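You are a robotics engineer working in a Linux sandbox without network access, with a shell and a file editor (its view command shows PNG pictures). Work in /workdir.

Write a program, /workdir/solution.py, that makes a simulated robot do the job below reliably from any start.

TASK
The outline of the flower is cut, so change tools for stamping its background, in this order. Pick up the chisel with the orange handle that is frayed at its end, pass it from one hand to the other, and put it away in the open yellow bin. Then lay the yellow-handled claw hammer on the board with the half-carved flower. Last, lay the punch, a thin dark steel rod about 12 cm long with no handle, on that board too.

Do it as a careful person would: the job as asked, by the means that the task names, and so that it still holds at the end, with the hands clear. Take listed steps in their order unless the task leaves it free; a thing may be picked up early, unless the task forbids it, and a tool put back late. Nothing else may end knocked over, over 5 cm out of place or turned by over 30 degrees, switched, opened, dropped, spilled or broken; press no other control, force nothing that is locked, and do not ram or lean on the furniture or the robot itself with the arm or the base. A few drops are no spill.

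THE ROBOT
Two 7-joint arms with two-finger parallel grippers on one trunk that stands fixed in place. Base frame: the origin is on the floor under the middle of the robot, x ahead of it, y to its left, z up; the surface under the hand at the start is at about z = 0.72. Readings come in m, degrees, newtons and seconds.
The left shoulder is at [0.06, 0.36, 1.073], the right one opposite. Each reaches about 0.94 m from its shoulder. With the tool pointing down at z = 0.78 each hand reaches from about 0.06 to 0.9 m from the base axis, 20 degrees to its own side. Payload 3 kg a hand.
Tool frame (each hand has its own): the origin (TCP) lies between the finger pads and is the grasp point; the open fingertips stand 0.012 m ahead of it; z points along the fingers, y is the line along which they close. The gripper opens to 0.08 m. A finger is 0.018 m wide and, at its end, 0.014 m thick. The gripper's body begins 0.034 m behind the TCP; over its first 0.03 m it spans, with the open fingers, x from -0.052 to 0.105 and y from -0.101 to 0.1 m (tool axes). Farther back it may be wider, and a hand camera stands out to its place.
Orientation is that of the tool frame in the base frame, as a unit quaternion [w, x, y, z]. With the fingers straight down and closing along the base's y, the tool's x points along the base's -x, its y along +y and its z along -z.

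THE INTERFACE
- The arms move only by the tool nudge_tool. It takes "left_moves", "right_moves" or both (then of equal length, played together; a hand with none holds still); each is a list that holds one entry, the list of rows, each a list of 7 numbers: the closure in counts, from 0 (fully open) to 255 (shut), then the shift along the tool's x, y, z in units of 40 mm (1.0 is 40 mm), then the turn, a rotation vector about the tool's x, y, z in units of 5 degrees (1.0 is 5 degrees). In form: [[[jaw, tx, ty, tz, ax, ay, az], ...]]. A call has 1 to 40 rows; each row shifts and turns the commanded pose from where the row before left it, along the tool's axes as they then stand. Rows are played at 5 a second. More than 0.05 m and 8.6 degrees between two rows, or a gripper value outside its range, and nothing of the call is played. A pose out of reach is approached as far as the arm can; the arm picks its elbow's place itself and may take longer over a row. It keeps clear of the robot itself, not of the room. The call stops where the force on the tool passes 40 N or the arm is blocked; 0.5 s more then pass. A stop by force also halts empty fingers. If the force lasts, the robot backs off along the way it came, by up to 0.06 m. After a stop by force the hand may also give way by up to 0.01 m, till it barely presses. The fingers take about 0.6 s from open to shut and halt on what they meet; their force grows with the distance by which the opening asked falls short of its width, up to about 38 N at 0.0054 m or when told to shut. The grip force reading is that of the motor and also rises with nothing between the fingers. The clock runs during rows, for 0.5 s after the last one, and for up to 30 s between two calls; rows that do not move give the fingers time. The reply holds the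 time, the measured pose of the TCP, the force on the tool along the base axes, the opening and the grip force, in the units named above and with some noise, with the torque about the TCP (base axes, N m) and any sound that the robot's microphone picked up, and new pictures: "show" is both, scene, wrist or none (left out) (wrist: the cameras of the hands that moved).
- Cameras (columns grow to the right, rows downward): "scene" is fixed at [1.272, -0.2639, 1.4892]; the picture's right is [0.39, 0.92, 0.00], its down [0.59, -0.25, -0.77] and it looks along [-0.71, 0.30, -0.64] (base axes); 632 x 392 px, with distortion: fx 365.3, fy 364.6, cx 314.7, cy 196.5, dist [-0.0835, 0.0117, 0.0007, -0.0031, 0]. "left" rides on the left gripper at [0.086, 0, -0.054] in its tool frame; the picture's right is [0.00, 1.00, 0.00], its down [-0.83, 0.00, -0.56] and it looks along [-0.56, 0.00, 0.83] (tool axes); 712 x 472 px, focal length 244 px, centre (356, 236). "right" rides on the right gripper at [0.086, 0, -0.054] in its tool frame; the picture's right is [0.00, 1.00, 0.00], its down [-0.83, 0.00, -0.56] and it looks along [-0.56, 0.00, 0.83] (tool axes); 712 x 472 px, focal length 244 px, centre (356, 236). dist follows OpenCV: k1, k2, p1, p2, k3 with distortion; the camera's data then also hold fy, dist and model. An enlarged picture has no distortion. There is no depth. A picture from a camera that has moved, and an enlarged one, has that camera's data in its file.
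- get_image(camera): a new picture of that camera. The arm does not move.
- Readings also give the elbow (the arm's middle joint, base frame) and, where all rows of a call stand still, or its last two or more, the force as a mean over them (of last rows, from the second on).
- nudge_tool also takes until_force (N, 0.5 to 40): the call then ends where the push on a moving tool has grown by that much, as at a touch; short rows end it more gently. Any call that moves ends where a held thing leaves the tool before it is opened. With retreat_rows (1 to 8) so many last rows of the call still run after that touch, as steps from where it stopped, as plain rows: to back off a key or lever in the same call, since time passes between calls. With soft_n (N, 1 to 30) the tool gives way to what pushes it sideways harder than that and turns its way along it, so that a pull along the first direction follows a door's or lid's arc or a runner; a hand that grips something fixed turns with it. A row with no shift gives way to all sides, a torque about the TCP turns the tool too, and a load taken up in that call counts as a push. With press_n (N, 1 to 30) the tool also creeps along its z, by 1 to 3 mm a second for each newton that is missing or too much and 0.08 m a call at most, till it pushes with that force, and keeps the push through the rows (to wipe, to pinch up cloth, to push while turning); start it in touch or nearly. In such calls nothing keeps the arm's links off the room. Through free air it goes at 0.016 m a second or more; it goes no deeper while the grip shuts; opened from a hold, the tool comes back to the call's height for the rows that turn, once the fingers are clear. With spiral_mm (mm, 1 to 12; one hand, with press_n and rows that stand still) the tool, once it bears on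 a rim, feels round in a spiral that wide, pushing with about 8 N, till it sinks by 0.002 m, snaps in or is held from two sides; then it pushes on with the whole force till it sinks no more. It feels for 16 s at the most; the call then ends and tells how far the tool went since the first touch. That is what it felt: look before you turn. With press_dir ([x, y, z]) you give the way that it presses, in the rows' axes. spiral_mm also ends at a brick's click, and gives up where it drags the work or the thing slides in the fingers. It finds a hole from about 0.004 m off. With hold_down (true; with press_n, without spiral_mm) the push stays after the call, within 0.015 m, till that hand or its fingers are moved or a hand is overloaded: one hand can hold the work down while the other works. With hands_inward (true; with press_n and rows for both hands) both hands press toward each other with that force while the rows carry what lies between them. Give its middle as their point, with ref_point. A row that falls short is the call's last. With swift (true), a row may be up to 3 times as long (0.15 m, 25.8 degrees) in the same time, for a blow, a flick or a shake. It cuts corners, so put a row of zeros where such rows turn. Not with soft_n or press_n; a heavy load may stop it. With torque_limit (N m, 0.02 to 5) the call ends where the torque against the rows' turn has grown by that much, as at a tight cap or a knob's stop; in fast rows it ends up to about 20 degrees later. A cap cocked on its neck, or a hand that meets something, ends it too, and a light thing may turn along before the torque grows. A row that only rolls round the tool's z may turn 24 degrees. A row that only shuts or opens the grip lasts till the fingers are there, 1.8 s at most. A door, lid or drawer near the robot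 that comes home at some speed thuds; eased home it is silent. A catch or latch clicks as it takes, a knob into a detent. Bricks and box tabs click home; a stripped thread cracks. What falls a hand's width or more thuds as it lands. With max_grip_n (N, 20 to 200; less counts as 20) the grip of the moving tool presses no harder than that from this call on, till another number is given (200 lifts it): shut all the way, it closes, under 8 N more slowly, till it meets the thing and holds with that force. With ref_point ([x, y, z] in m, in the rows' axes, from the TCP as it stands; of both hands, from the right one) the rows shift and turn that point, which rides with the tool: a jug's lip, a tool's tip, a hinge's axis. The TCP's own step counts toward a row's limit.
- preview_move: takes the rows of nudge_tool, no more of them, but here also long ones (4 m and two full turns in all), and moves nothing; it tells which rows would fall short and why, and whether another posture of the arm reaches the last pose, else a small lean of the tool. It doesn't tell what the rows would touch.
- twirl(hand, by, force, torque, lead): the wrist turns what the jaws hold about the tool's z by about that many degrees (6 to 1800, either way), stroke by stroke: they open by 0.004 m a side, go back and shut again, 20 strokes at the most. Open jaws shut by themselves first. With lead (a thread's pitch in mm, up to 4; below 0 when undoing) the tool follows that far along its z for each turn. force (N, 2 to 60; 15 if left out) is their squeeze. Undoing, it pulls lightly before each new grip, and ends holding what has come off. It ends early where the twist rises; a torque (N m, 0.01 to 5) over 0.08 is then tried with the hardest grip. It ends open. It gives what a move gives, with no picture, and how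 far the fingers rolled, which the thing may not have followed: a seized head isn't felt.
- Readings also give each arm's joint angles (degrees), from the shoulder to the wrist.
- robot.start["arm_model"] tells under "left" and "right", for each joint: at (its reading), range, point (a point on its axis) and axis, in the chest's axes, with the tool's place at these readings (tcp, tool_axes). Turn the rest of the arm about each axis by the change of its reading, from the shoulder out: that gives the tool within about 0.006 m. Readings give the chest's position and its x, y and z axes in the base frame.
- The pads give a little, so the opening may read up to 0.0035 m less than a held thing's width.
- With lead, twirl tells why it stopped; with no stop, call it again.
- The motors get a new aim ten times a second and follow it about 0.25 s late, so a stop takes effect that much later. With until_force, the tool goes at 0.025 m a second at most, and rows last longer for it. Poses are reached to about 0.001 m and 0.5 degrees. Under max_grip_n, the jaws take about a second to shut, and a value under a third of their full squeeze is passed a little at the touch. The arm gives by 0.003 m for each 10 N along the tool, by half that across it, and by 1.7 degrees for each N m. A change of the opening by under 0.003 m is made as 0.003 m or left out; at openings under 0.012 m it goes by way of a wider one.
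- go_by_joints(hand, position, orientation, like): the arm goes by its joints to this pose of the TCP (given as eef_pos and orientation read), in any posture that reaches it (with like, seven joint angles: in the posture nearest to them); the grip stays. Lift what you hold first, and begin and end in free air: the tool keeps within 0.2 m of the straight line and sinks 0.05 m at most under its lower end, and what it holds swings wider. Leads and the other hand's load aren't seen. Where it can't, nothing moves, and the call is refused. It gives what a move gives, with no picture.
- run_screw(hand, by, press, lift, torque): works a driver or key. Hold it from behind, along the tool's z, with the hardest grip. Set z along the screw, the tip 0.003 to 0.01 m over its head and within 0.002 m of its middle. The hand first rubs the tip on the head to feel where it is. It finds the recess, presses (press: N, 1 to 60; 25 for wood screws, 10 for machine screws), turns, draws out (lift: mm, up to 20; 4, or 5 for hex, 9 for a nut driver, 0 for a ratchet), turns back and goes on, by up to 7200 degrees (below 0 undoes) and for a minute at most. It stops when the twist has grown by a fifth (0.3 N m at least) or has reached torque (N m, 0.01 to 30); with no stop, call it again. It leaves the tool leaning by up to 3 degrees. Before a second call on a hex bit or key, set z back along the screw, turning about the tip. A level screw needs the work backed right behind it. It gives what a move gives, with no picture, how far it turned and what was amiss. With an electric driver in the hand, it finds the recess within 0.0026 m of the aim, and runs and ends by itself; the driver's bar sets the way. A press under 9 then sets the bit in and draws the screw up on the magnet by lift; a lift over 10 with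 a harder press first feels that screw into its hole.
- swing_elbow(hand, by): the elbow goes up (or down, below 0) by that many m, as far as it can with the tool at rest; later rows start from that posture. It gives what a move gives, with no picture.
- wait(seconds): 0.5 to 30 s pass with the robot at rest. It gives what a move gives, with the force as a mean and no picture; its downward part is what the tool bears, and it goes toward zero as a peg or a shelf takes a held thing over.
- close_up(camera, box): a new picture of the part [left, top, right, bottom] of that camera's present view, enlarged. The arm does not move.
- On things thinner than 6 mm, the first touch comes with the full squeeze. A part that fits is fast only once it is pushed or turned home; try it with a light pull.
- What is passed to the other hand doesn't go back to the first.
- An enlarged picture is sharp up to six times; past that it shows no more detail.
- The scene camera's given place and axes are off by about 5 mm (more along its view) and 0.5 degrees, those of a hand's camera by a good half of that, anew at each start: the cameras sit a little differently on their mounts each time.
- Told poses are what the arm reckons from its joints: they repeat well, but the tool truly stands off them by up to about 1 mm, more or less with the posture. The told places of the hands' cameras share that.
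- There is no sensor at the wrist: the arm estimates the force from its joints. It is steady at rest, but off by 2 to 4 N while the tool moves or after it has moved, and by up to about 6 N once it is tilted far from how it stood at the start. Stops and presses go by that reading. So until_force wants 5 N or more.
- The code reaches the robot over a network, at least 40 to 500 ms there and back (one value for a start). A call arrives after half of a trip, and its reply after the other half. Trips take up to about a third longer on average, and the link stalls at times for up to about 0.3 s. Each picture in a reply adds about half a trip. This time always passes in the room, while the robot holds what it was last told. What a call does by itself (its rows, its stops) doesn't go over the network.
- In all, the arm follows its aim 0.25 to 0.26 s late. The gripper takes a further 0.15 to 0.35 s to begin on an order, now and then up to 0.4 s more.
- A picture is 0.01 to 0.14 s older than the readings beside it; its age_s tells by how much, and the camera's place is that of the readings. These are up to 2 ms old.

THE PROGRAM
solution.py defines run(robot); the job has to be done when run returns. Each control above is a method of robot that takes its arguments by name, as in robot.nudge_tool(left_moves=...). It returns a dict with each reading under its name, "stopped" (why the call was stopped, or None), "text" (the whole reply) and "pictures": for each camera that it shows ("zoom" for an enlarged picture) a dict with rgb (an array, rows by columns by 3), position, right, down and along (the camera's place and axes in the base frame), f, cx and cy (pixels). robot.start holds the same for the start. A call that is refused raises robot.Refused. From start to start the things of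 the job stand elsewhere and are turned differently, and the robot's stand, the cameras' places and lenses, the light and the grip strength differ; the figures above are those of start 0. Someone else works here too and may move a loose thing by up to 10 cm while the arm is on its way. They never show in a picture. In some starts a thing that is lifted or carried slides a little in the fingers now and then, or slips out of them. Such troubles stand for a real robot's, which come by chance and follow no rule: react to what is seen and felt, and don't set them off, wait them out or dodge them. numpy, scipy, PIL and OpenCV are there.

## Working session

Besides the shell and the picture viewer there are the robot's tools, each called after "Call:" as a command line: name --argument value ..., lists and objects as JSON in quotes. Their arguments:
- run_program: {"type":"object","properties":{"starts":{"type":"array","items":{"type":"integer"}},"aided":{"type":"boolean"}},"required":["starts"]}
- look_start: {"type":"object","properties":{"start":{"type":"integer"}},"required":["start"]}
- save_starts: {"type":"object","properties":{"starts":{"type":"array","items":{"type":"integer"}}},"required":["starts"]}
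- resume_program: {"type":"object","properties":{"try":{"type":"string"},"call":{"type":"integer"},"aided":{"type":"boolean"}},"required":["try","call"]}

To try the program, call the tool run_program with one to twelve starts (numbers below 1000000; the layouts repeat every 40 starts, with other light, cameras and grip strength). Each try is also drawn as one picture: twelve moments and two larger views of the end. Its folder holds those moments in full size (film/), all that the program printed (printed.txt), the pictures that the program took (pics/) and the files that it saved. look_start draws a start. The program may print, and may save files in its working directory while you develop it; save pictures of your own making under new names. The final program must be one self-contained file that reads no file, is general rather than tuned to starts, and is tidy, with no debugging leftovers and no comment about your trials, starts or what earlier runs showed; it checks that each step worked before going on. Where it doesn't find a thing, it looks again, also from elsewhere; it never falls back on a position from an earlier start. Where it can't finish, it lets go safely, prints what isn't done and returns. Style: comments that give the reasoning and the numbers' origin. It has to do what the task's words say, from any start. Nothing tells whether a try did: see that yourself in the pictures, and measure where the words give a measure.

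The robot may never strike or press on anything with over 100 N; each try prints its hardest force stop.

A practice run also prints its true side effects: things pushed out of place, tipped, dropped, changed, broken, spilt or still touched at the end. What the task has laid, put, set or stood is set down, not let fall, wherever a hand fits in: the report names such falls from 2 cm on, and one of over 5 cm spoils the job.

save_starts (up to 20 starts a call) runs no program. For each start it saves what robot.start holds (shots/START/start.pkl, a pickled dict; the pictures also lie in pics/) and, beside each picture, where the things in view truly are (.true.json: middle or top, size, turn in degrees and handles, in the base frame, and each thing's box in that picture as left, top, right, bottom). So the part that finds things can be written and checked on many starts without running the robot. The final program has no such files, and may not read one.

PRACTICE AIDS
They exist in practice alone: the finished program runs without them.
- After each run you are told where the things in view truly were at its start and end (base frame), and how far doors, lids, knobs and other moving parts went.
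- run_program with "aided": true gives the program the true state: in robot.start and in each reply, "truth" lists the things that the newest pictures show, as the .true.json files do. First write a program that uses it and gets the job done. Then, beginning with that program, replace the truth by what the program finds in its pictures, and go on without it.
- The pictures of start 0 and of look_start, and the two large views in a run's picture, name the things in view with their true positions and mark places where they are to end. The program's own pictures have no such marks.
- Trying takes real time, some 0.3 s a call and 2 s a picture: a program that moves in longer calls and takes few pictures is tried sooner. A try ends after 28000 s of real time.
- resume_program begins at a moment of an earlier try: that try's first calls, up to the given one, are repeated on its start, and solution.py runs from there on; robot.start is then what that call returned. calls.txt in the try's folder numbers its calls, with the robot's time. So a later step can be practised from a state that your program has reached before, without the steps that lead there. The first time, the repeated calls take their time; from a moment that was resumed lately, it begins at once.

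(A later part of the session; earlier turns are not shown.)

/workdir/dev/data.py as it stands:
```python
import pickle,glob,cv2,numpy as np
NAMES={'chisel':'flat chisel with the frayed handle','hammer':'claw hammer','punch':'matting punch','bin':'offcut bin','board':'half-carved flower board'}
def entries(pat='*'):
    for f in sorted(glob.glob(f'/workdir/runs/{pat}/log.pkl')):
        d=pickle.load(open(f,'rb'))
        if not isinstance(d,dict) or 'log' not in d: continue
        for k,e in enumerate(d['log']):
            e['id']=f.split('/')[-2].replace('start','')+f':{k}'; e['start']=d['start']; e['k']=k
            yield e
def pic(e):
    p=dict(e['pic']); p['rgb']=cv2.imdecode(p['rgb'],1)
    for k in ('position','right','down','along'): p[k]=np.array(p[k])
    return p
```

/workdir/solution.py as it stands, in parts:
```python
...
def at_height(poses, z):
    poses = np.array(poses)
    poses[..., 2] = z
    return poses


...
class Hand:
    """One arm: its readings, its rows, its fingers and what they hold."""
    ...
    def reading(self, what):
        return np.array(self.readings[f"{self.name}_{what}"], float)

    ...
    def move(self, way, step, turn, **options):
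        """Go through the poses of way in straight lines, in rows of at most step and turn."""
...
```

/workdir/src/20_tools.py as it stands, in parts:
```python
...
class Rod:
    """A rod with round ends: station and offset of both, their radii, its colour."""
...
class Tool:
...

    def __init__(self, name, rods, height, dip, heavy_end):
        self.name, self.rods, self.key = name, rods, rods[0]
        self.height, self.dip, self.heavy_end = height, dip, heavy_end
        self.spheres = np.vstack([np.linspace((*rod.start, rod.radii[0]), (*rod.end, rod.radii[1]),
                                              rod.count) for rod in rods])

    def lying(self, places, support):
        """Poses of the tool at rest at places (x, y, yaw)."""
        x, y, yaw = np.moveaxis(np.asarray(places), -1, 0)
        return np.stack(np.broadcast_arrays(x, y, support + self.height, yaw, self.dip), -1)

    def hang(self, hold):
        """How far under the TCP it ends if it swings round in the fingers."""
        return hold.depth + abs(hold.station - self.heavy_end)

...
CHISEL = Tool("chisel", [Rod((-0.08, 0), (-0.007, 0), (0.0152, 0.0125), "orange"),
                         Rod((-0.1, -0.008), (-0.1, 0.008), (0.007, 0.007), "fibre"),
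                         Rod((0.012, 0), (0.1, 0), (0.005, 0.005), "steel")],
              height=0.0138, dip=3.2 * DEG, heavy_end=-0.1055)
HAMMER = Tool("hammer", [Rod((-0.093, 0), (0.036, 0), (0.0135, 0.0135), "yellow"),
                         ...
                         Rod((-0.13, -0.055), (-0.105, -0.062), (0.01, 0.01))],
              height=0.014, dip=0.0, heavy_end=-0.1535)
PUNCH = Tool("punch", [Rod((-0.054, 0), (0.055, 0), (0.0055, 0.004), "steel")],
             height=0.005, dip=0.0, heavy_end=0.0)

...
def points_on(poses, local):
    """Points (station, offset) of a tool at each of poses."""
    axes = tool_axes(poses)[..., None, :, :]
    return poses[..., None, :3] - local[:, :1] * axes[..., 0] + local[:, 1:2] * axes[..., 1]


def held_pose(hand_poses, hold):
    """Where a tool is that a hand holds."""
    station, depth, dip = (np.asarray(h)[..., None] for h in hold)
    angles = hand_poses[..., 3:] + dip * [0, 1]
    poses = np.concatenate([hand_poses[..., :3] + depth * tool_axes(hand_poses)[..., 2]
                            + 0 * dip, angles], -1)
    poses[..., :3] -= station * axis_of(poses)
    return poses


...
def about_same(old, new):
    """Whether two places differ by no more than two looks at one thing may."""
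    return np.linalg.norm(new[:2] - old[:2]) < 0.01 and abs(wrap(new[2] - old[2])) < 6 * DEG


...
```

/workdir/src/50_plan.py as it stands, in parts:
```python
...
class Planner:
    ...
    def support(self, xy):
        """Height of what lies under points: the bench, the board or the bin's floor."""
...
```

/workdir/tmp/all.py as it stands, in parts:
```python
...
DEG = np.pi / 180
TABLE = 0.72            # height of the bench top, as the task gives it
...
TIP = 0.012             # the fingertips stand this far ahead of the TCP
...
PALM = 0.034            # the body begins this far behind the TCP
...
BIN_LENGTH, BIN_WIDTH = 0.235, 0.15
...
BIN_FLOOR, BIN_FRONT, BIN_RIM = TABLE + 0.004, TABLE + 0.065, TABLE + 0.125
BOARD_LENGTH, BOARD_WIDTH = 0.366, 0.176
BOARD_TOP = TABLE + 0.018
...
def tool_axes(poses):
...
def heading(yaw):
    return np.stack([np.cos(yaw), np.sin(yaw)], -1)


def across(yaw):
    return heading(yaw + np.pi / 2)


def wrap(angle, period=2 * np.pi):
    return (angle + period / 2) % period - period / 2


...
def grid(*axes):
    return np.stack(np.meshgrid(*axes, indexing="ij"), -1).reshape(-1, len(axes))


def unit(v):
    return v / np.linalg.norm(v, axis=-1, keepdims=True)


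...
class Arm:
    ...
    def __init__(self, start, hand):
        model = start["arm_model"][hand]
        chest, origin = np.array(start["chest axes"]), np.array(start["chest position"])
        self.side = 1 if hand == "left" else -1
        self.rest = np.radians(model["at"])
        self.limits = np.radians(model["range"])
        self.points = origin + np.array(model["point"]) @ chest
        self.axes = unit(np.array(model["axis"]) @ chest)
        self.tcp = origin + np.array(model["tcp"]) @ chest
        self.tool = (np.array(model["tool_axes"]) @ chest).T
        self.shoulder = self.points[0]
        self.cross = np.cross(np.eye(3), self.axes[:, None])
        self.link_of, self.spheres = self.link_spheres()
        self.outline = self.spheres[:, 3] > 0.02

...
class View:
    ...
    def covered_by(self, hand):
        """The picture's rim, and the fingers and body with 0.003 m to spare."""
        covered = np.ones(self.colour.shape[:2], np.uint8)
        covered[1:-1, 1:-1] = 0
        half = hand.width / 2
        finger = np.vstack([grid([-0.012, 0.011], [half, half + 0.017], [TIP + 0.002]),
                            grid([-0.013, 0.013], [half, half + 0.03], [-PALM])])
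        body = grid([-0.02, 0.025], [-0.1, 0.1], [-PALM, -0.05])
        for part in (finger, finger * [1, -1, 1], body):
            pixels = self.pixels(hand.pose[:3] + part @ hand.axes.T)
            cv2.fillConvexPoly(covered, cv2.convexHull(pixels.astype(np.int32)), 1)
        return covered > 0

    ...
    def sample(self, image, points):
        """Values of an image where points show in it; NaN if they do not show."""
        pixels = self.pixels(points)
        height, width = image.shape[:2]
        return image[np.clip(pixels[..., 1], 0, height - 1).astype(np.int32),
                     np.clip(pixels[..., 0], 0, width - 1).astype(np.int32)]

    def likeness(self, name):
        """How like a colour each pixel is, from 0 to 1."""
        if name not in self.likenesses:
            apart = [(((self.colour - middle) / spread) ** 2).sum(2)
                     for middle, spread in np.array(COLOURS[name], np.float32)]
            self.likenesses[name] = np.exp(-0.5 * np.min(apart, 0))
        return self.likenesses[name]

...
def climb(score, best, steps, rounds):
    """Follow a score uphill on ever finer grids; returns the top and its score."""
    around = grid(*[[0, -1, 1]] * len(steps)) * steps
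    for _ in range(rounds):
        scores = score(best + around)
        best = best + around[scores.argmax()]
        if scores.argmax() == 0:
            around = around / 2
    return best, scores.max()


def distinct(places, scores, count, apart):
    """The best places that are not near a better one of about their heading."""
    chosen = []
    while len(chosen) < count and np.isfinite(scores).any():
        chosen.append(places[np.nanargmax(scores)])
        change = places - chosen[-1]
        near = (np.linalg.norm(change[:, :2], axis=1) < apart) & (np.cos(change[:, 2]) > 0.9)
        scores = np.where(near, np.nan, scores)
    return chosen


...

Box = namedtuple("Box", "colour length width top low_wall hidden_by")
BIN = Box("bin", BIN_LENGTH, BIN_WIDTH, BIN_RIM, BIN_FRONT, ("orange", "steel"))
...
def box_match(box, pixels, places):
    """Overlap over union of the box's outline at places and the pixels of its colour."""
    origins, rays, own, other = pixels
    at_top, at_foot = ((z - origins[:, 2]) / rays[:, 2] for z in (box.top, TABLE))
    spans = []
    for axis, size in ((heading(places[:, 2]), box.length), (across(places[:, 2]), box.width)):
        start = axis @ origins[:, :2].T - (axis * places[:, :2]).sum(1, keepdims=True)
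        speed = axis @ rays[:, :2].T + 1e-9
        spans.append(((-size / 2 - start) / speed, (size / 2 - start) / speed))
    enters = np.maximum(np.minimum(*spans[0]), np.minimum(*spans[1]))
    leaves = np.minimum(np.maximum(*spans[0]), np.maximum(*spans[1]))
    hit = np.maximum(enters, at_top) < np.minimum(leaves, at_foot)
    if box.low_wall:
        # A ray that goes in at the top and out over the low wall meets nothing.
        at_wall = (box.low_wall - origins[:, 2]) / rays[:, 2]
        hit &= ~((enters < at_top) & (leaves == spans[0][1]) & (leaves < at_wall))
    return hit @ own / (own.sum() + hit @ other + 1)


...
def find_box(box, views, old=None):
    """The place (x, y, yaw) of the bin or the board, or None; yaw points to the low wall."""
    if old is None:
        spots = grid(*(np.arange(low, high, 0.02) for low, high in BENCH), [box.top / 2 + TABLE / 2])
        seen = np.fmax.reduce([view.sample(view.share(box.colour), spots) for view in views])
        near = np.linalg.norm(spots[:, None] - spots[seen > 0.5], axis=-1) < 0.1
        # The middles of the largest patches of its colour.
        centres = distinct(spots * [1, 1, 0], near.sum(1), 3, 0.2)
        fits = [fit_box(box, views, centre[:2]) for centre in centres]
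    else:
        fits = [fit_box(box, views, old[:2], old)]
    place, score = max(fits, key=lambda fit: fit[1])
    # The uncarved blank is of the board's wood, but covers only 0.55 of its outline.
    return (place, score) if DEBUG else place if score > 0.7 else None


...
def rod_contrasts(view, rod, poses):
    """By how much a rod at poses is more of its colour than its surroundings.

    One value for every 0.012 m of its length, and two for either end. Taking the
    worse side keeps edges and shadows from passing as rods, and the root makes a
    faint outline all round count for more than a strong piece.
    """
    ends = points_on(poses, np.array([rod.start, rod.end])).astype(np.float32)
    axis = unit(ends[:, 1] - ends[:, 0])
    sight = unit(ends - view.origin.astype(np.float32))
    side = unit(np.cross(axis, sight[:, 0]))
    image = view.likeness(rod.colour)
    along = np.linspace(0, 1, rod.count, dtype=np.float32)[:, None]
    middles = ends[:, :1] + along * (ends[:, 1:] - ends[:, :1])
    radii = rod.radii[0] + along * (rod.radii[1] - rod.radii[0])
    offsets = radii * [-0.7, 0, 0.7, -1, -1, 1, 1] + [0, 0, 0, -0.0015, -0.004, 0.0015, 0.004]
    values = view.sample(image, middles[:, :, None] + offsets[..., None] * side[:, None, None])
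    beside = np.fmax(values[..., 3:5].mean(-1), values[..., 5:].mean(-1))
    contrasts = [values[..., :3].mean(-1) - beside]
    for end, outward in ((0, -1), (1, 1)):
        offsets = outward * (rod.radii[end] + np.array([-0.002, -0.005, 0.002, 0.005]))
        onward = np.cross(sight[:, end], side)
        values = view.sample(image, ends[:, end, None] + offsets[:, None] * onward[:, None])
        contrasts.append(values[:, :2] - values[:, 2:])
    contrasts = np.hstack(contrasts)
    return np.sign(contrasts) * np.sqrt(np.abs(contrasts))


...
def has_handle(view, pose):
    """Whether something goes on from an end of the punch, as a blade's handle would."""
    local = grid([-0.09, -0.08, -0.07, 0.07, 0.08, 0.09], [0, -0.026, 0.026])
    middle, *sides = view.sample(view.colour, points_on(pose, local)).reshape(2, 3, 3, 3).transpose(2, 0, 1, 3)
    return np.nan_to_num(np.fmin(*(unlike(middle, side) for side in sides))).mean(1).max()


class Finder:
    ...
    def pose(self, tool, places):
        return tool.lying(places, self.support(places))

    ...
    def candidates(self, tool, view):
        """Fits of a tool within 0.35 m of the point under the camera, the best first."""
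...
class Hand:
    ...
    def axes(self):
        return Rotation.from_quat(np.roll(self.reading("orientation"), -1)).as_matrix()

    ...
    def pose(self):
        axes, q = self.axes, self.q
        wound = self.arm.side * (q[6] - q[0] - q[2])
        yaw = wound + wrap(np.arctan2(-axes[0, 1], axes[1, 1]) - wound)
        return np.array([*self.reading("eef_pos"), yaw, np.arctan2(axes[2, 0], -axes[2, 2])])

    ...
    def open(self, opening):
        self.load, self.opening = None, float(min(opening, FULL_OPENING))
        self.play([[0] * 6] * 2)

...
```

```bash
cd /workdir && cat > src/30_eyes.py <<'E'
# ---------------------------------------------------------------------------
# Seeing
# ---------------------------------------------------------------------------

# Shades as log(red / green), log(green / blue) and log(green), measured on the
# things, each with its spread. The ratios hardly change with light and shade,
# and a camera's cast (about 0.05) is half of the least spread.
ORANGE = ((0.53, 0.66, 4.35), (0.10, 0.20, 0.5))
ORANGE_IN_BIN = ((0.57, 0.95, 4.1), (0.10, 0.20, 0.5))
FIBRE = ((0.35, 0.43, 4.65), (0.12, 0.17, 0.5))
COLOURS = {
    "orange": [ORANGE, ORANGE_IN_BIN],
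    "fibre": [FIBRE],
    "butt": [ORANGE, FIBRE],
    "steel": [((0.14, 0.11, 3.95), (0.13, 0.10, 0.5))],
    "yellow": [((0.19, 1.45, 5.05), (0.12, 0.45, 0.5))],
    "bin": [((0.27, 1.02, 4.7), (0.13, 0.30, 0.7))],
    "board": [((0.56, 0.42, 4.15), (0.13, 0.13, 0.6))],
}

# All that the arms can reach of the bench: ranges of x and y.
BENCH = np.array([[0.28, 1.02], [-0.62, 0.68]])


class View:
    """A new picture of a hand's camera, without what the hand itself covers."""

    def __init__(self, hand):
        picture = hand.picture()
        self.origin = np.array(picture["position"], float)
        f = picture["f"]
        self.matrix = (np.array([[f, 0, picture["cx"]], [0, f, picture["cy"]], [0, 0, 1]])
                       @ np.array([picture[axis] for axis in ("right", "down", "along")]))
        smooth = cv2.GaussianBlur(picture["rgb"].astype(np.float32), (0, 0), 0.8)
        # Adding 8 keeps the grain of dark pixels out of the ratios.
        red, green, blue = np.log(smooth + 8).transpose(2, 0, 1)
        self.colour = np.dstack([red - green, green - blue, green])
        self.colour[self.covered_by(hand)] = np.nan
        self.likenesses = {}

    def covered_by(self, hand):
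        """The picture's rim, and the fingers and body with 0.003 m to spare."""
        covered = np.ones(self.colour.shape[:2], np.uint8)
        covered[1:-1, 1:-1] = 0
        half = hand.width / 2
        finger = np.vstack([grid([-0.012, 0.011], [half, half + 0.017], [TIP + 0.002]),
                            grid([-0.013, 0.013], [half, half + 0.03], [-PALM])])
        body = grid([-0.02, 0.025], [-0.1, 0.1], [-PALM, -0.05])
        for part in (finger, finger * [1, -1, 1], body):
            pixels = self.pixels(hand.pose[:3] + part @ hand.axes.T)
            cv2.fillConvexPoly(covered, cv2.convexHull(pixels.astype(np.int32)), 1)
        return covered > 0

    def pixels(self, points):
        seen = (points - self.origin) @ self.matrix.T
        return seen[..., :2] / np.maximum(seen[..., 2:], 1e-4)

    def sample(self, image, points):
        """Values of an image where points show in it; NaN if they do not show."""
        pixels = self.pixels(points)
        height, width = image.shape[:2]
        return image[np.clip(pixels[..., 1], 0, height - 1).astype(np.int32),
                     np.clip(pixels[..., 0], 0, width - 1).astype(np.int32)]

    def likeness(self, name):
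        """How like a colour each pixel is, from 0 to 1."""
        if name not in self.likenesses:
            apart = [(((self.colour - middle) / spread) ** 2).sum(2)
                     for middle, spread in np.array(COLOURS[name], np.float32)]
            self.likenesses[name] = np.exp(-0.5 * np.min(apart, 0))
        return self.likenesses[name]

    def share(self, name):
        """How far each pixel counts as of a colour: fully within 1.4 spreads, not past 2."""
        return np.clip(4 * self.likeness(name) - 0.6, 0, 1)

    def rays(self, stride):
        """Directions of the pixels on a grid that look downward, and those pixels."""
        height, width = self.colour.shape[:2]
        pixels = grid(np.arange(0, width, stride), np.arange(0, height, stride))
        rays = np.column_stack([pixels + 0.5, np.ones(len(pixels))]) @ np.linalg.inv(self.matrix).T
        free = np.isfinite(self.colour[pixels[:, 1], pixels[:, 0], 0]) & (rays[:, 2] < -0.25)
        return rays[free], pixels[free]


def unlike(colours, others):
    """How much colours differ, from 0 to 1; light and shade count for little."""
    return np.minimum(np.linalg.norm((colours - others) / [0.25, 0.3, 1.2], axis=-1), 1)


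def in_chunks(score, candidates, size):
    return np.concatenate([score(candidates[i:i + size]) for i in range(0, len(candidates), size)])


def climb(score, best, steps, rounds):
    """Follow a score uphill on ever finer grids; returns the top and its score."""
    around = grid(*[[0, -1, 1]] * len(steps)) * steps
    for _ in range(rounds):
        scores = score(best + around)
        best = best + around[scores.argmax()]
        if scores.argmax() == 0:
            around = around / 2
    return Fit(best, scores.max())


def distinct(places, scores, count, apart):
    """The best places that are not near a better one of about their heading."""
    chosen = []
    while len(chosen) < count and np.isfinite(scores).any():
        chosen.append(places[np.nanargmax(scores)])
        change = places - chosen[-1]
        near = (np.linalg.norm(change[:, :2], axis=1) < apart) & (np.cos(change[:, 2]) > 0.9)
        scores = np.where(near, np.nan, scores)
    return chosen


Fit = namedtuple("Fit", "where score")


def best_first(fits):
    return sorted(fits, key=lambda fit: -fit.score)


# -- the bin and the board: boxes whose outline has to cover just their colour --

Box = namedtuple("Box", "colour length width top low_wall hidden_by")
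BIN = Box("bin", BIN_LENGTH, BIN_WIDTH, BIN_RIM, BIN_FRONT, ("orange", "steel"))
BOARD = Box("board", BOARD_LENGTH, BOARD_WIDTH, BOARD_TOP, None, ("yellow", "steel"))


def box_pixels(box, views, centre, stride):
    """The rays that come down within 0.3 m of a point.

    Returns their origins and directions, how far each is of the box's colour, and
    how far of another one. The colours of tools that may hide the box are neither.
    """
    parts = []
    for view in views:
        rays, pixels = view.rays(stride)
        spots = view.origin + rays * (((box.top + TABLE) / 2 - view.origin[2]) / rays[:, 2:])
        near = np.linalg.norm(spots[:, :2] - centre, axis=1) < 0.3
        own, *tools = (view.share(colour)[pixels[near, 1], pixels[near, 0]]
                       for colour in (box.colour, *box.hidden_by))
        parts.append((np.tile(view.origin, (near.sum(), 1)), rays[near], own,
                      (1 - own) * (1 - np.max(tools, 0))))
    return [np.concatenate(part) for part in zip(*parts)]


def box_match(box, pixels, places):
    """Overlap over union of the box's outline at places and the pixels of its colour."""
    origins, rays, own, other = pixels
    at_top, at_foot = ((z - origins[:, 2]) / rays[:, 2] for z in (box.top, TABLE))
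    spans = []
    for axis, size in ((heading(places[:, 2]), box.length), (across(places[:, 2]), box.width)):
        start = axis @ origins[:, :2].T - (axis * places[:, :2]).sum(1, keepdims=True)
        speed = axis @ rays[:, :2].T + 1e-9
        spans.append(((-size / 2 - start) / speed, (size / 2 - start) / speed))
    enters = np.maximum(np.minimum(*spans[0]), np.minimum(*spans[1]))
    leaves = np.minimum(np.maximum(*spans[0]), np.maximum(*spans[1]))
    hit = np.maximum(enters, at_top) < np.minimum(leaves, at_foot)
    if box.low_wall:
        # A ray that goes in at the top and out over the low wall meets nothing.
        at_wall = (box.low_wall - origins[:, 2]) / rays[:, 2]
        hit &= ~((enters < at_top) & (leaves == spans[0][1]) & (leaves < at_wall))
    return hit @ own / (own.sum() + hit @ other + 1)


def fit_box(box, views, centre, old=None):
    """The best place for a box within about 0.12 m of a point.

    Where its ends are out of view, a slight pull keeps it at its old place.
    """
    def score(pixels):
        return lambda places: box_match(box, pixels, places) - (
            0 if old is None else np.linalg.norm(places[:, :2] - old[:2], axis=1))
    shifts = np.linspace(-0.12, 0.12, 9)
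    places = grid(centre[0] + shifts, centre[1] + shifts,
                  np.arange(0, 360 if box.low_wall else 180, 15) * DEG)
    coarse, fine = (score(box_pixels(box, views, centre, stride)) for stride in (12, 4))
    starts = distinct(places, in_chunks(coarse, places, 200), 3, 0.1) + [old] * (old is not None)
    return best_first(climb(fine, start, [0.015, 0.015, 0.1], 12) for start in starts)[0]


def find_box(box, views, old=None):
    """The place (x, y, yaw) of the bin or the board, or None; yaw points to the low wall."""
    if old is None:
        spots = grid(*(np.arange(low, high, 0.02) for low, high in BENCH), [(box.top + TABLE) / 2])
        seen = np.fmax.reduce([view.sample(view.share(box.colour), spots) for view in views])
        around = (np.linalg.norm(spots[:, None] - spots[seen > 0.5], axis=-1) < 0.1).sum(1)
        fits = [fit_box(box, views, patch[:2]) for patch in distinct(spots, around, 3, 0.2)]
    else:
        fits = [fit_box(box, views, old[:2], old)]
    place, score = best_first(fits)[0]
    if old is not None and not box.low_wall:
        place[2] = old[2] + wrap(place[2] - old[2], np.pi)
    # The uncarved blank is of like wood, but fills only 0.55 of the board's outline.
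    return place if score > 0.68 else None


# -- tools: each rod has to stand out from what lies on both sides and past its ends --

def rod_contrasts(view, rod, poses):
    """By how much a rod at poses is more of its colour than its surroundings.

    One value for every 0.012 m of its length, and two for either end. Taking the
    worse side keeps edges and shadows from passing as rods, and the root makes a
    faint outline all round count for more than a strong piece.
    """
    ends = points_on(poses, np.array([rod.start, rod.end])).astype(np.float32)
    axis = unit(ends[:, 1] - ends[:, 0])
    sight = unit(ends - view.origin.astype(np.float32))
    side = unit(np.cross(axis, sight[:, 0]))
    image = view.likeness(rod.colour)
    along = np.linspace(0, 1, rod.count, dtype=np.float32)[:, None]
    middles = ends[:, :1] + along * (ends[:, 1:] - ends[:, :1])
    radii = rod.radii[0] + along * (rod.radii[1] - rod.radii[0])
    offsets = radii * [-0.7, 0, 0.7, -1, -1, 1, 1] + [0, 0, 0, -0.0015, -0.004, 0.0015, 0.004]
    values = view.sample(image, middles[:, :, None] + offsets[..., None] * side[:, None, None])
    beside = np.fmax(values[..., 3:5].mean(-1), values[..., 5:].mean(-1))
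    contrasts = [values[..., :3].mean(-1) - beside]
    for end, outward in ((0, -1), (1, 1)):
        offsets = outward * (rod.radii[end] + np.array([-0.002, -0.005, 0.002, 0.005]))
        onward = np.cross(sight[:, end], side)
        values = view.sample(image, ends[:, end, None] + offsets[:, None] * onward[:, None])
        contrasts.append(values[:, :2] - values[:, 2:])
    contrasts = np.hstack(contrasts)
    return np.sign(contrasts) * np.sqrt(np.abs(contrasts))


def tool_match(tool, view, poses):
    """Mean contrast of a tool at poses: 0.5 to 0.9 where it lies, near 0 on bare ground.

    What is out of view counts as 0.2, neither for nor against.
    """
    contrasts = np.hstack([rod_contrasts(view, rod, poses) for rod in tool.rods if rod.colour])
    return np.nan_to_num(contrasts, nan=0.2).mean(1)


def has_handle(view, pose):
    """Whether something goes on from an end of the punch, as a blade's handle would."""
    spots = points_on(pose, grid([-0.09, -0.08, -0.07, 0.07, 0.08, 0.09], [0, -0.026, 0.026]))
    middle, *sides = np.moveaxis(view.sample(view.colour, spots).reshape(2, 3, 3, 3), 2, 0)
    stands_out = np.fmin(*(unlike(middle, side) for side in sides))
    return np.nan_to_num(stands_out).mean(1).max() > 0.7


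def firmness(tool, view, pose):
    """The contrast of the weakest third of a tool's first rod; NaN if a part is hidden.

    A blade or a gap between planks is as dark and thin as the punch, so that
    one also has to end in the right places, and have no handle.
    """
    contrasts = rod_contrasts(view, tool.rods[0], pose[None])[0]
    parts = np.array_split(contrasts[:-4], 3)
    if tool is PUNCH:
        if has_handle(view, pose):
            return 0.0
        parts += [contrasts[-4:-2], contrasts[-2:]]
    return np.min([part.mean() for part in parts])


def fit_tool(tool, view, place, support):
    """The best pose of a lying tool near a place.

    Only a rod's ends tell how far it is along its axis, and only from near by,
    so that direction is tried out all along.
    """
    def score(places):
        return tool_match(tool, view, tool.lying(places, support(places)))
    place = climb(score, place, [0.004, 0.004, 0.04], 8).where
    slid = place + np.arange(-0.1, 0.1, 0.002)[:, None] * [*heading(place[2]), 0]
    place, best = climb(score, slid[score(slid).argmax()], [0.002, 0.002, 0.02], 10)
    return Fit(tool.lying(place, support(place)), best)


def tool_fits(tool, view, support):
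    """Poses at which a tool may lie in a view, the best first.

    Every heading is tried through the spots that stand out most in the colour
    of its first rod.
    """
    key = tool.rods[0]
    image = view.likeness(key.colour)
    spots = grid(*(np.arange(max(low, at - 0.45), min(high, at + 0.45), min(key.radii[1], 0.006))
                   for at, (low, high) in zip(view.origin, BENCH)))
    points = np.column_stack([spots, support(spots) + tool.height])
    ring = 2 * key.radii[0] * np.column_stack([heading(np.arange(8) * 45 * DEG), np.zeros(8)])
    stands_out = view.sample(image, points) - view.sample(image, points[:, None] + ring).mean(1)
    spots = spots[np.argsort(-np.nan_to_num(stands_out))[:1000]]
    yaws = np.tile(np.arange(0, 360, 6) * DEG, len(spots))
    middles = np.repeat(spots, 60, 0) - (key.start[0] + key.end[0]) / 2 * heading(yaws)
    places = np.column_stack([middles, yaws])
    scores = in_chunks(lambda p: tool_match(tool, view, tool.lying(p, support(p))), places, 4000)
    return best_first(fit_tool(tool, view, place, support)
                      for place in distinct(places, scores, 10, 0.06))


def clutter_around(view, pose):
    """A function that tells how far points near a tool differ from the bare ground."""
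    shifts = np.linspace(-0.07, 0.07, 15)
    ground = np.nanmedian(view.sample(view.colour, pose[:3] + grid(shifts, shifts, [0])), 0)
    return lambda points: np.nan_to_num(unlike(view.sample(view.colour, points), ground)) ** 2


# -- the chisel in a hand, seen by that hand's camera --

BUTT = Rod((-0.089, 0), (-0.07, 0), (0.0165, 0.0155), "butt")


def station_by_butt(hand):
    """The hold on the handle, with the station that the frayed end's outline shows."""
    stations = hand.hold.station + np.linspace(-0.03, 0.03, 61)
    poses = held_pose(hand.pose, hand.hold._replace(station=stations))
    contrasts = np.nan_to_num(rod_contrasts(View(hand), BUTT, poses))
    scores = np.minimum(contrasts[:, :-4].mean(1), contrasts[:, -4:-2].mean(1))
    return hand.hold._replace(station=stations[scores.argmax()]) if scores.max() > 0.3 else hand.hold


def dip_by_handle(hand, view):
    """The hold on the blade, with the dip to which the handle has swung down."""
    dips = np.linspace(-100, 0, 51) * DEG
    scores = tool_match(CHISEL, view, held_pose(hand.pose, hand.hold._replace(dip=dips)))
    return hand.hold._replace(dip=dips[scores.argmax()])


E
python3 - <<'E'
s=open('/workdir/src/20_tools.py').read()
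s=s.replace('''    def __init__(self, name, rods, height, dip, heavy_end):
        self.name, self.rods, self.key = name, rods, rods[0]
        self.height, self.dip, self.heavy_end = height, dip, heavy_end''','''    def __init__(self, name, rods, height, dip, heavy_ends):
        self.name, self.rods = name, rods
        self.height, self.dip, self.heavy_ends = height, dip, heavy_ends''')
s=s.replace("return hold.depth + abs(hold.station - self.heavy_end)","return hold.depth + max(abs(hold.station - end) for end in self.heavy_ends)")
s=s.replace("heavy_end=-0.1055","heavy_ends=[-0.1055]").replace("heavy_end=-0.1535","heavy_ends=[-0.1535]").replace("heavy_end=0.0","heavy_ends=[-0.059, 0.059]")
s=s.replace('''    station, depth, dip = (np.asarray(h)[..., None] for h in hold)
    angles = hand_poses[..., 3:] + dip * [0, 1]
    poses = np.concatenate([hand_poses[..., :3] + depth * tool_axes(hand_poses)[..., 2]
                            + 0 * dip, angles], -1)
''','''    station, depth, dip = (h[..., None] for h in np.broadcast_arrays(*hold))
    poses = np.concatenate([hand_poses[..., :3] + depth * tool_axes(hand_poses)[..., 2],
                            hand_poses[..., 3:] + dip * [0, 1]], -1)
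''')
s=s.replace('''    return np.linalg.norm(new[:2] - old[:2]) < 0.01 and abs(wrap(new[2] - old[2])) < 6 * DEG''','''    return np.linalg.norm(new[:2] - old[:2]) < 0.015 and abs(wrap(new[2] - old[2])) < 7 * DEG''')
open('/workdir/src/20_tools.py','w').write(s)
E
grep -n "support" src/50_plan.py | head -3; cat runs/014_start10/printed.txt | tail -40
```

```text
33:    def support(self, xy):
118:        support = pose[2] - tool.height
122:                       support + 0.002 + TIP * np.cos(pitch) + 0.008 * np.abs(np.sin(pitch)))
chisel right [ 0.79 -0.37  0.74  1.75  0.  ] -0.05 0.2
   inhand right chisel off [0.0001 0.0003 0.0003] tilt 9 exp 3 w 0.0293 t 21.8
   inhand left chisel off [0.0101 0.001  0.0223] tilt 21 exp 7 w 0.0118 t 47.0
   MOVED offcut bin [0.58, 0.268, 0.783] -111.0 -> [0.6, 0.335, 0.782] -122.0 0
   inhand left chisel off [0.0167 0.0002 0.03  ] tilt 41 exp 21 w 0.0118 t 51.8
again: the chisel slipped out of the left hand 53.8
   MOVED flat chisel with the frayed handle [0.598, 0.266, 0.907] -4.0 -> [0.621, 0.339, 0.736] 122.0 8
   MOVED offcut bin [0.6, 0.335, 0.782] -122.0 -> [0.615, 0.343, 0.782] -119.0 0
again: no hand can take the chisel 59.1
again: no hand can take the chisel 64.1
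again: no hand can take the chisel 68.7
again: no hand can take the chisel 73.2
again: no hand can take the chisel 77.7
hammer right [0.81 0.02 0.74 3.35 0.42] -0.088 1.4
   inhand right hammer off [-0.0007 -0.0054 -0.0001] tilt 1 exp 0 w 0.0278 t 104.3
   inhand right hammer off [-0.0029 -0.0053 -0.0667] tilt 51 exp 0 w 0.0277 t 106.6
set down 0.0019593636270722747 [-0.9 -1.1 -0.4] [-0.2   0.34  0.1 ]
   inhand right hammer off [-0.0002 -0.006   0.0024] tilt 1 exp 0 w 0.0277 t 124.9
margin 0.018392969452070633
punch left [ 0.9   0.29  0.74 -3.42  0.35] 0.042 4.4
   inhand left punch off [ 0.001  -0.0022  0.0002] tilt 0 exp 0 w 0.0077 t 149.3
   inhand left punch off [-0.0071 -0.0011  0.012 ] tilt 24 exp 0 w 0.0074 t 151.5
   inhand left punch off [-0.0084  0.0009  0.0132] tilt 27 exp 0 w 0.0074 t 162.3
again: the punch slipped out of the left hand 167.4
   MOVED matting punch [0.499, -0.14, 0.789] -75.0 -> [0.474, -0.062, 0.743] -75.0 0
punch left [ 0.47 -0.06  0.75 -1.31  0.  ] 0.0 0.5
   inhand left punch off [0.001  0.0011 0.0001] tilt 0 exp 0 w 0.0098 t 203.8
again: nothing bears the tool 217.6
again: nothing bears the tool 228.8
again: the left hand did not arrive: out of reach 233.5
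again: nothing bears the tool 245.2
again: the left hand did not arrive: out of reach 249.3
```

```bash
cd /workdir && tail -22 runs/014_start10/calls.txt | cut -c1-260; python3 - <<'E'
import sys; sys.path.insert(0,'/workdir/dev')
from data import *
np.set_printoptions(precision=3,suppress=True,linewidth=200)
for e in list(entries('014_start10'))[-9:]:
    print(e['id'],e['why'],e['hands'][0]['pose'],np.degrees(e['hands'][0]['q']).round(0),e['hands'][0]['hold'],e['hands'][1]['pose'],e['truth'][NAMES['punch']]['centre'])
print(e['start']['arm_model']['left']['range'])
E
ls runs/014_start10
```

```text
110 205.8 s nudge_tool
111 206.1 s get_image
112 210.1 s nudge_tool
113 210.4 s get_image
114 213.5 s nudge_tool
115 217.6 s nudge_tool
116 218.8 s nudge_tool
117 221.6 s nudge_tool
118 221.9 s get_image
119 224.7 s nudge_tool
120 228.8 s nudge_tool
121 230.0 s nudge_tool
122 233.5 s nudge_tool
123 234.8 s nudge_tool
124 237.6 s nudge_tool
125 237.9 s get_image
126 241.0 s nudge_tool
127 245.2 s nudge_tool
128 246.4 s nudge_tool
129 249.3 s nudge_tool
130 250.5 s nudge_tool
131 257.2 s nudge_tool
014_10:26 pick [ 0.903  0.29   0.805 -3.416  0.348] [ -11.   74.   29.   51.  -32.   41. -181.] (np.float64(0.042), np.float64(0.011719228556701844), np.float64(-0.3490658503988659)) [ 0.582 -0.255  0.95  -1.567  0.524] [0.945, 0.279, 0.78]
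014_10:27 lay [ 0.509 -0.181  0.815 -1.311  0.346] [ 48.  59.   7.  62. -14.  78. -17.] (np.float64(0.042), np.float64(0.011719228556701844), np.float64(-0.3490658503988659)) [ 0.449 -0.5    1.05  -0.002 -0.006] [0.499, -0.14, 0.789]
014_10:28 view [ 0.451  0.5    1.051 -1.572  0.   ] [   8.  -24.  -26.  144.  -12.   58. -100.] (np.float64(0.042), np.float64(0.011719228556701844), np.float64(-0.3490658503988659)) [ 0.556 -0.181  0.88  -0.001  0.524] [0.474, -0.062, 0.743]
014_10:29 pick [ 0.474 -0.062  0.842 -1.305  0.004] [ 39.  27.   6. 118.  -5.  35. -26.] (np.float64(0.042), np.float64(0.011719228556701844), np.float64(-0.3490658503988659)) [ 0.45  -0.501  1.05   0.002 -0.002] [0.474, -0.062, 0.743]
014_10:30 pick [ 0.474 -0.062  0.752 -1.313 -0.003] [ 41.  39.   4. 116.  -6.  26. -26.] (np.float64(0.0), np.float64(0.009000000000000008), np.float64(0.0)) [ 0.45  -0.501  1.05   0.002 -0.002] [0.475, -0.061, 0.743]
014_10:31 pick [ 0.474 -0.062  0.805 -1.304 -0.002] [ 40.  32.   5. 118.  -5.  31. -26.] (np.float64(0.0), np.float64(0.009000000000000008), np.float64(0.0)) [ 0.45  -0.501  1.05   0.002 -0.002] [0.475, -0.061, 0.797]
014_10:32 lay [ 0.52  -0.224  0.812 -1.313  0.006] [ 48.  54.   6.  74.  -6.  52. -20.] (np.float64(0.0), np.float64(0.009000000000000008), np.float64(0.0)) [ 0.45  -0.501  1.05   0.002 -0.002] [0.521, -0.222, 0.803]
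014_10:33 lay [ 0.518 -0.222  0.805 -1.317  0.   ] [ 47.  54.   6.  75.  -6.  51. -20.] (np.float64(0.0), np.float64(0.009000000000000008), np.float64(0.0)) [ 0.45  -0.501  1.05   0.002 -0.002] [0.519, -0.221, 0.797]
014_10:34 lay [ 0.631 -0.164  0.811 -1.304  0.003] [ 40.  62.   4.  60.  -5.  59. -30.] (np.float64(0.0), np.float64(0.009000000000000008), np.float64(0.0)) [ 0.45  -0.501  1.05   0.002 -0.002] [0.631, -0.163, 0.804]
[[-164.0, 164.0], [-99.0, 99.0], [-164.0, 164.0], [6.0, 174.0], [-164.0, 164.0], [-33.0, 179.0], [-209.0, 119.0]]
calls.txt
film
film.png
log.pkl
pics
printed.txt
solution.py
```

```bash
cd /workdir && cp runs/014_start10/solution.py solution.py && cat >> solution.py <<'E'

def run(robot):
    r=dict(robot.start); h=Hand(robot,r,'left'); h.opening=0.0
    print(h.pose, np.degrees(h.q))
    for z in (0.78,0.766,0.755,0.745,0.738):
        h.move([at_height(h.pose,z)],0.003,0.1,until_force=15); print(z,h.pose,h.reading('force'),r['stopped'],np.degrees(h.q).round(1)); print(r['text'][:600])
E

```

```text
(no output)
```

Call:
resume_program --try "014_start10" --call 113 --aided true

```text
start 10: the program crashed; ended at 211 s after 0 calls; force stops 0; side effects: offcut bin was pushed out of place; punch is still touched; chisel was dropped, not set down; flat chisel with the frayed handle was let fall 7 cm into its place; picture: runs/016_start10/film.png
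truly, at the start (base frame, m): flat chisel with the frayed handle middle [0.777, -0.325, 0.734], turned 100.0 degrees; offcut bin middle [0.58, 0.268, 0.783], turned -111.0 degrees; claw hammer middle [0.897, 0.041, 0.734], turned 102.0 degrees; half-carved flower board middle [0.582, -0.207, 0.729], turned 105.0 degrees; matting punch middle [0.943, 0.267, 0.725], turned 149.0 degrees; pink table cover middle [0.691, -0.225, 0.699], its own corners [[1.068, -0.503, 0.595], [1.068, 0.17, 0.72], [0.447, 0.158, 0.595], [0.414, -0.537, 0.561]], 76% lying open; wood chip middle [0.62, 0.395, 0.721], turned -161.0 degrees
truly, at the end (base frame, m): offcut bin middle [0.615, 0.343, 0.782], turned -119.0 degrees; claw hammer middle [0.581, -0.223, 0.752], turned -165.0 degrees; half-carved flower board middle [0.582, -0.207, 0.729], turned 105.0 degrees; matting punch middle [0.521, -0.222, 0.803], turned -75.0 degrees; pink table cover middle [0.691, -0.225, 0.699], its own corners [[1.068, -0.503, 0.595], [1.068, 0.17, 0.72], [0.447, 0.157, 0.595], [0.411, -0.535, 0.56]], 76% lying open; folded sanding pad middle [0.788, -0.219, 0.724]; wrapped sweet middle [0.821, -0.048, 0.726], turned 140.0 degrees
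[ 0.5202     -0.2233      0.8114     -1.31260486  0.00597579] [ 47.5  54.1   5.9  74.4  -6.   52.1 -20.5]
Traceback (most recent call last):
  File "solution.py", line 939, in run
    h.move([at_height(h.pose,z)],0.003,0.1,until_force=15); print(z,h.pose,h.reading('force'),r['stopped'],np.degrees(h.q).round(1)); print(r['text'][:600])
            ^^^^^^^^^
NameError: name 'at_height' is not defined
```

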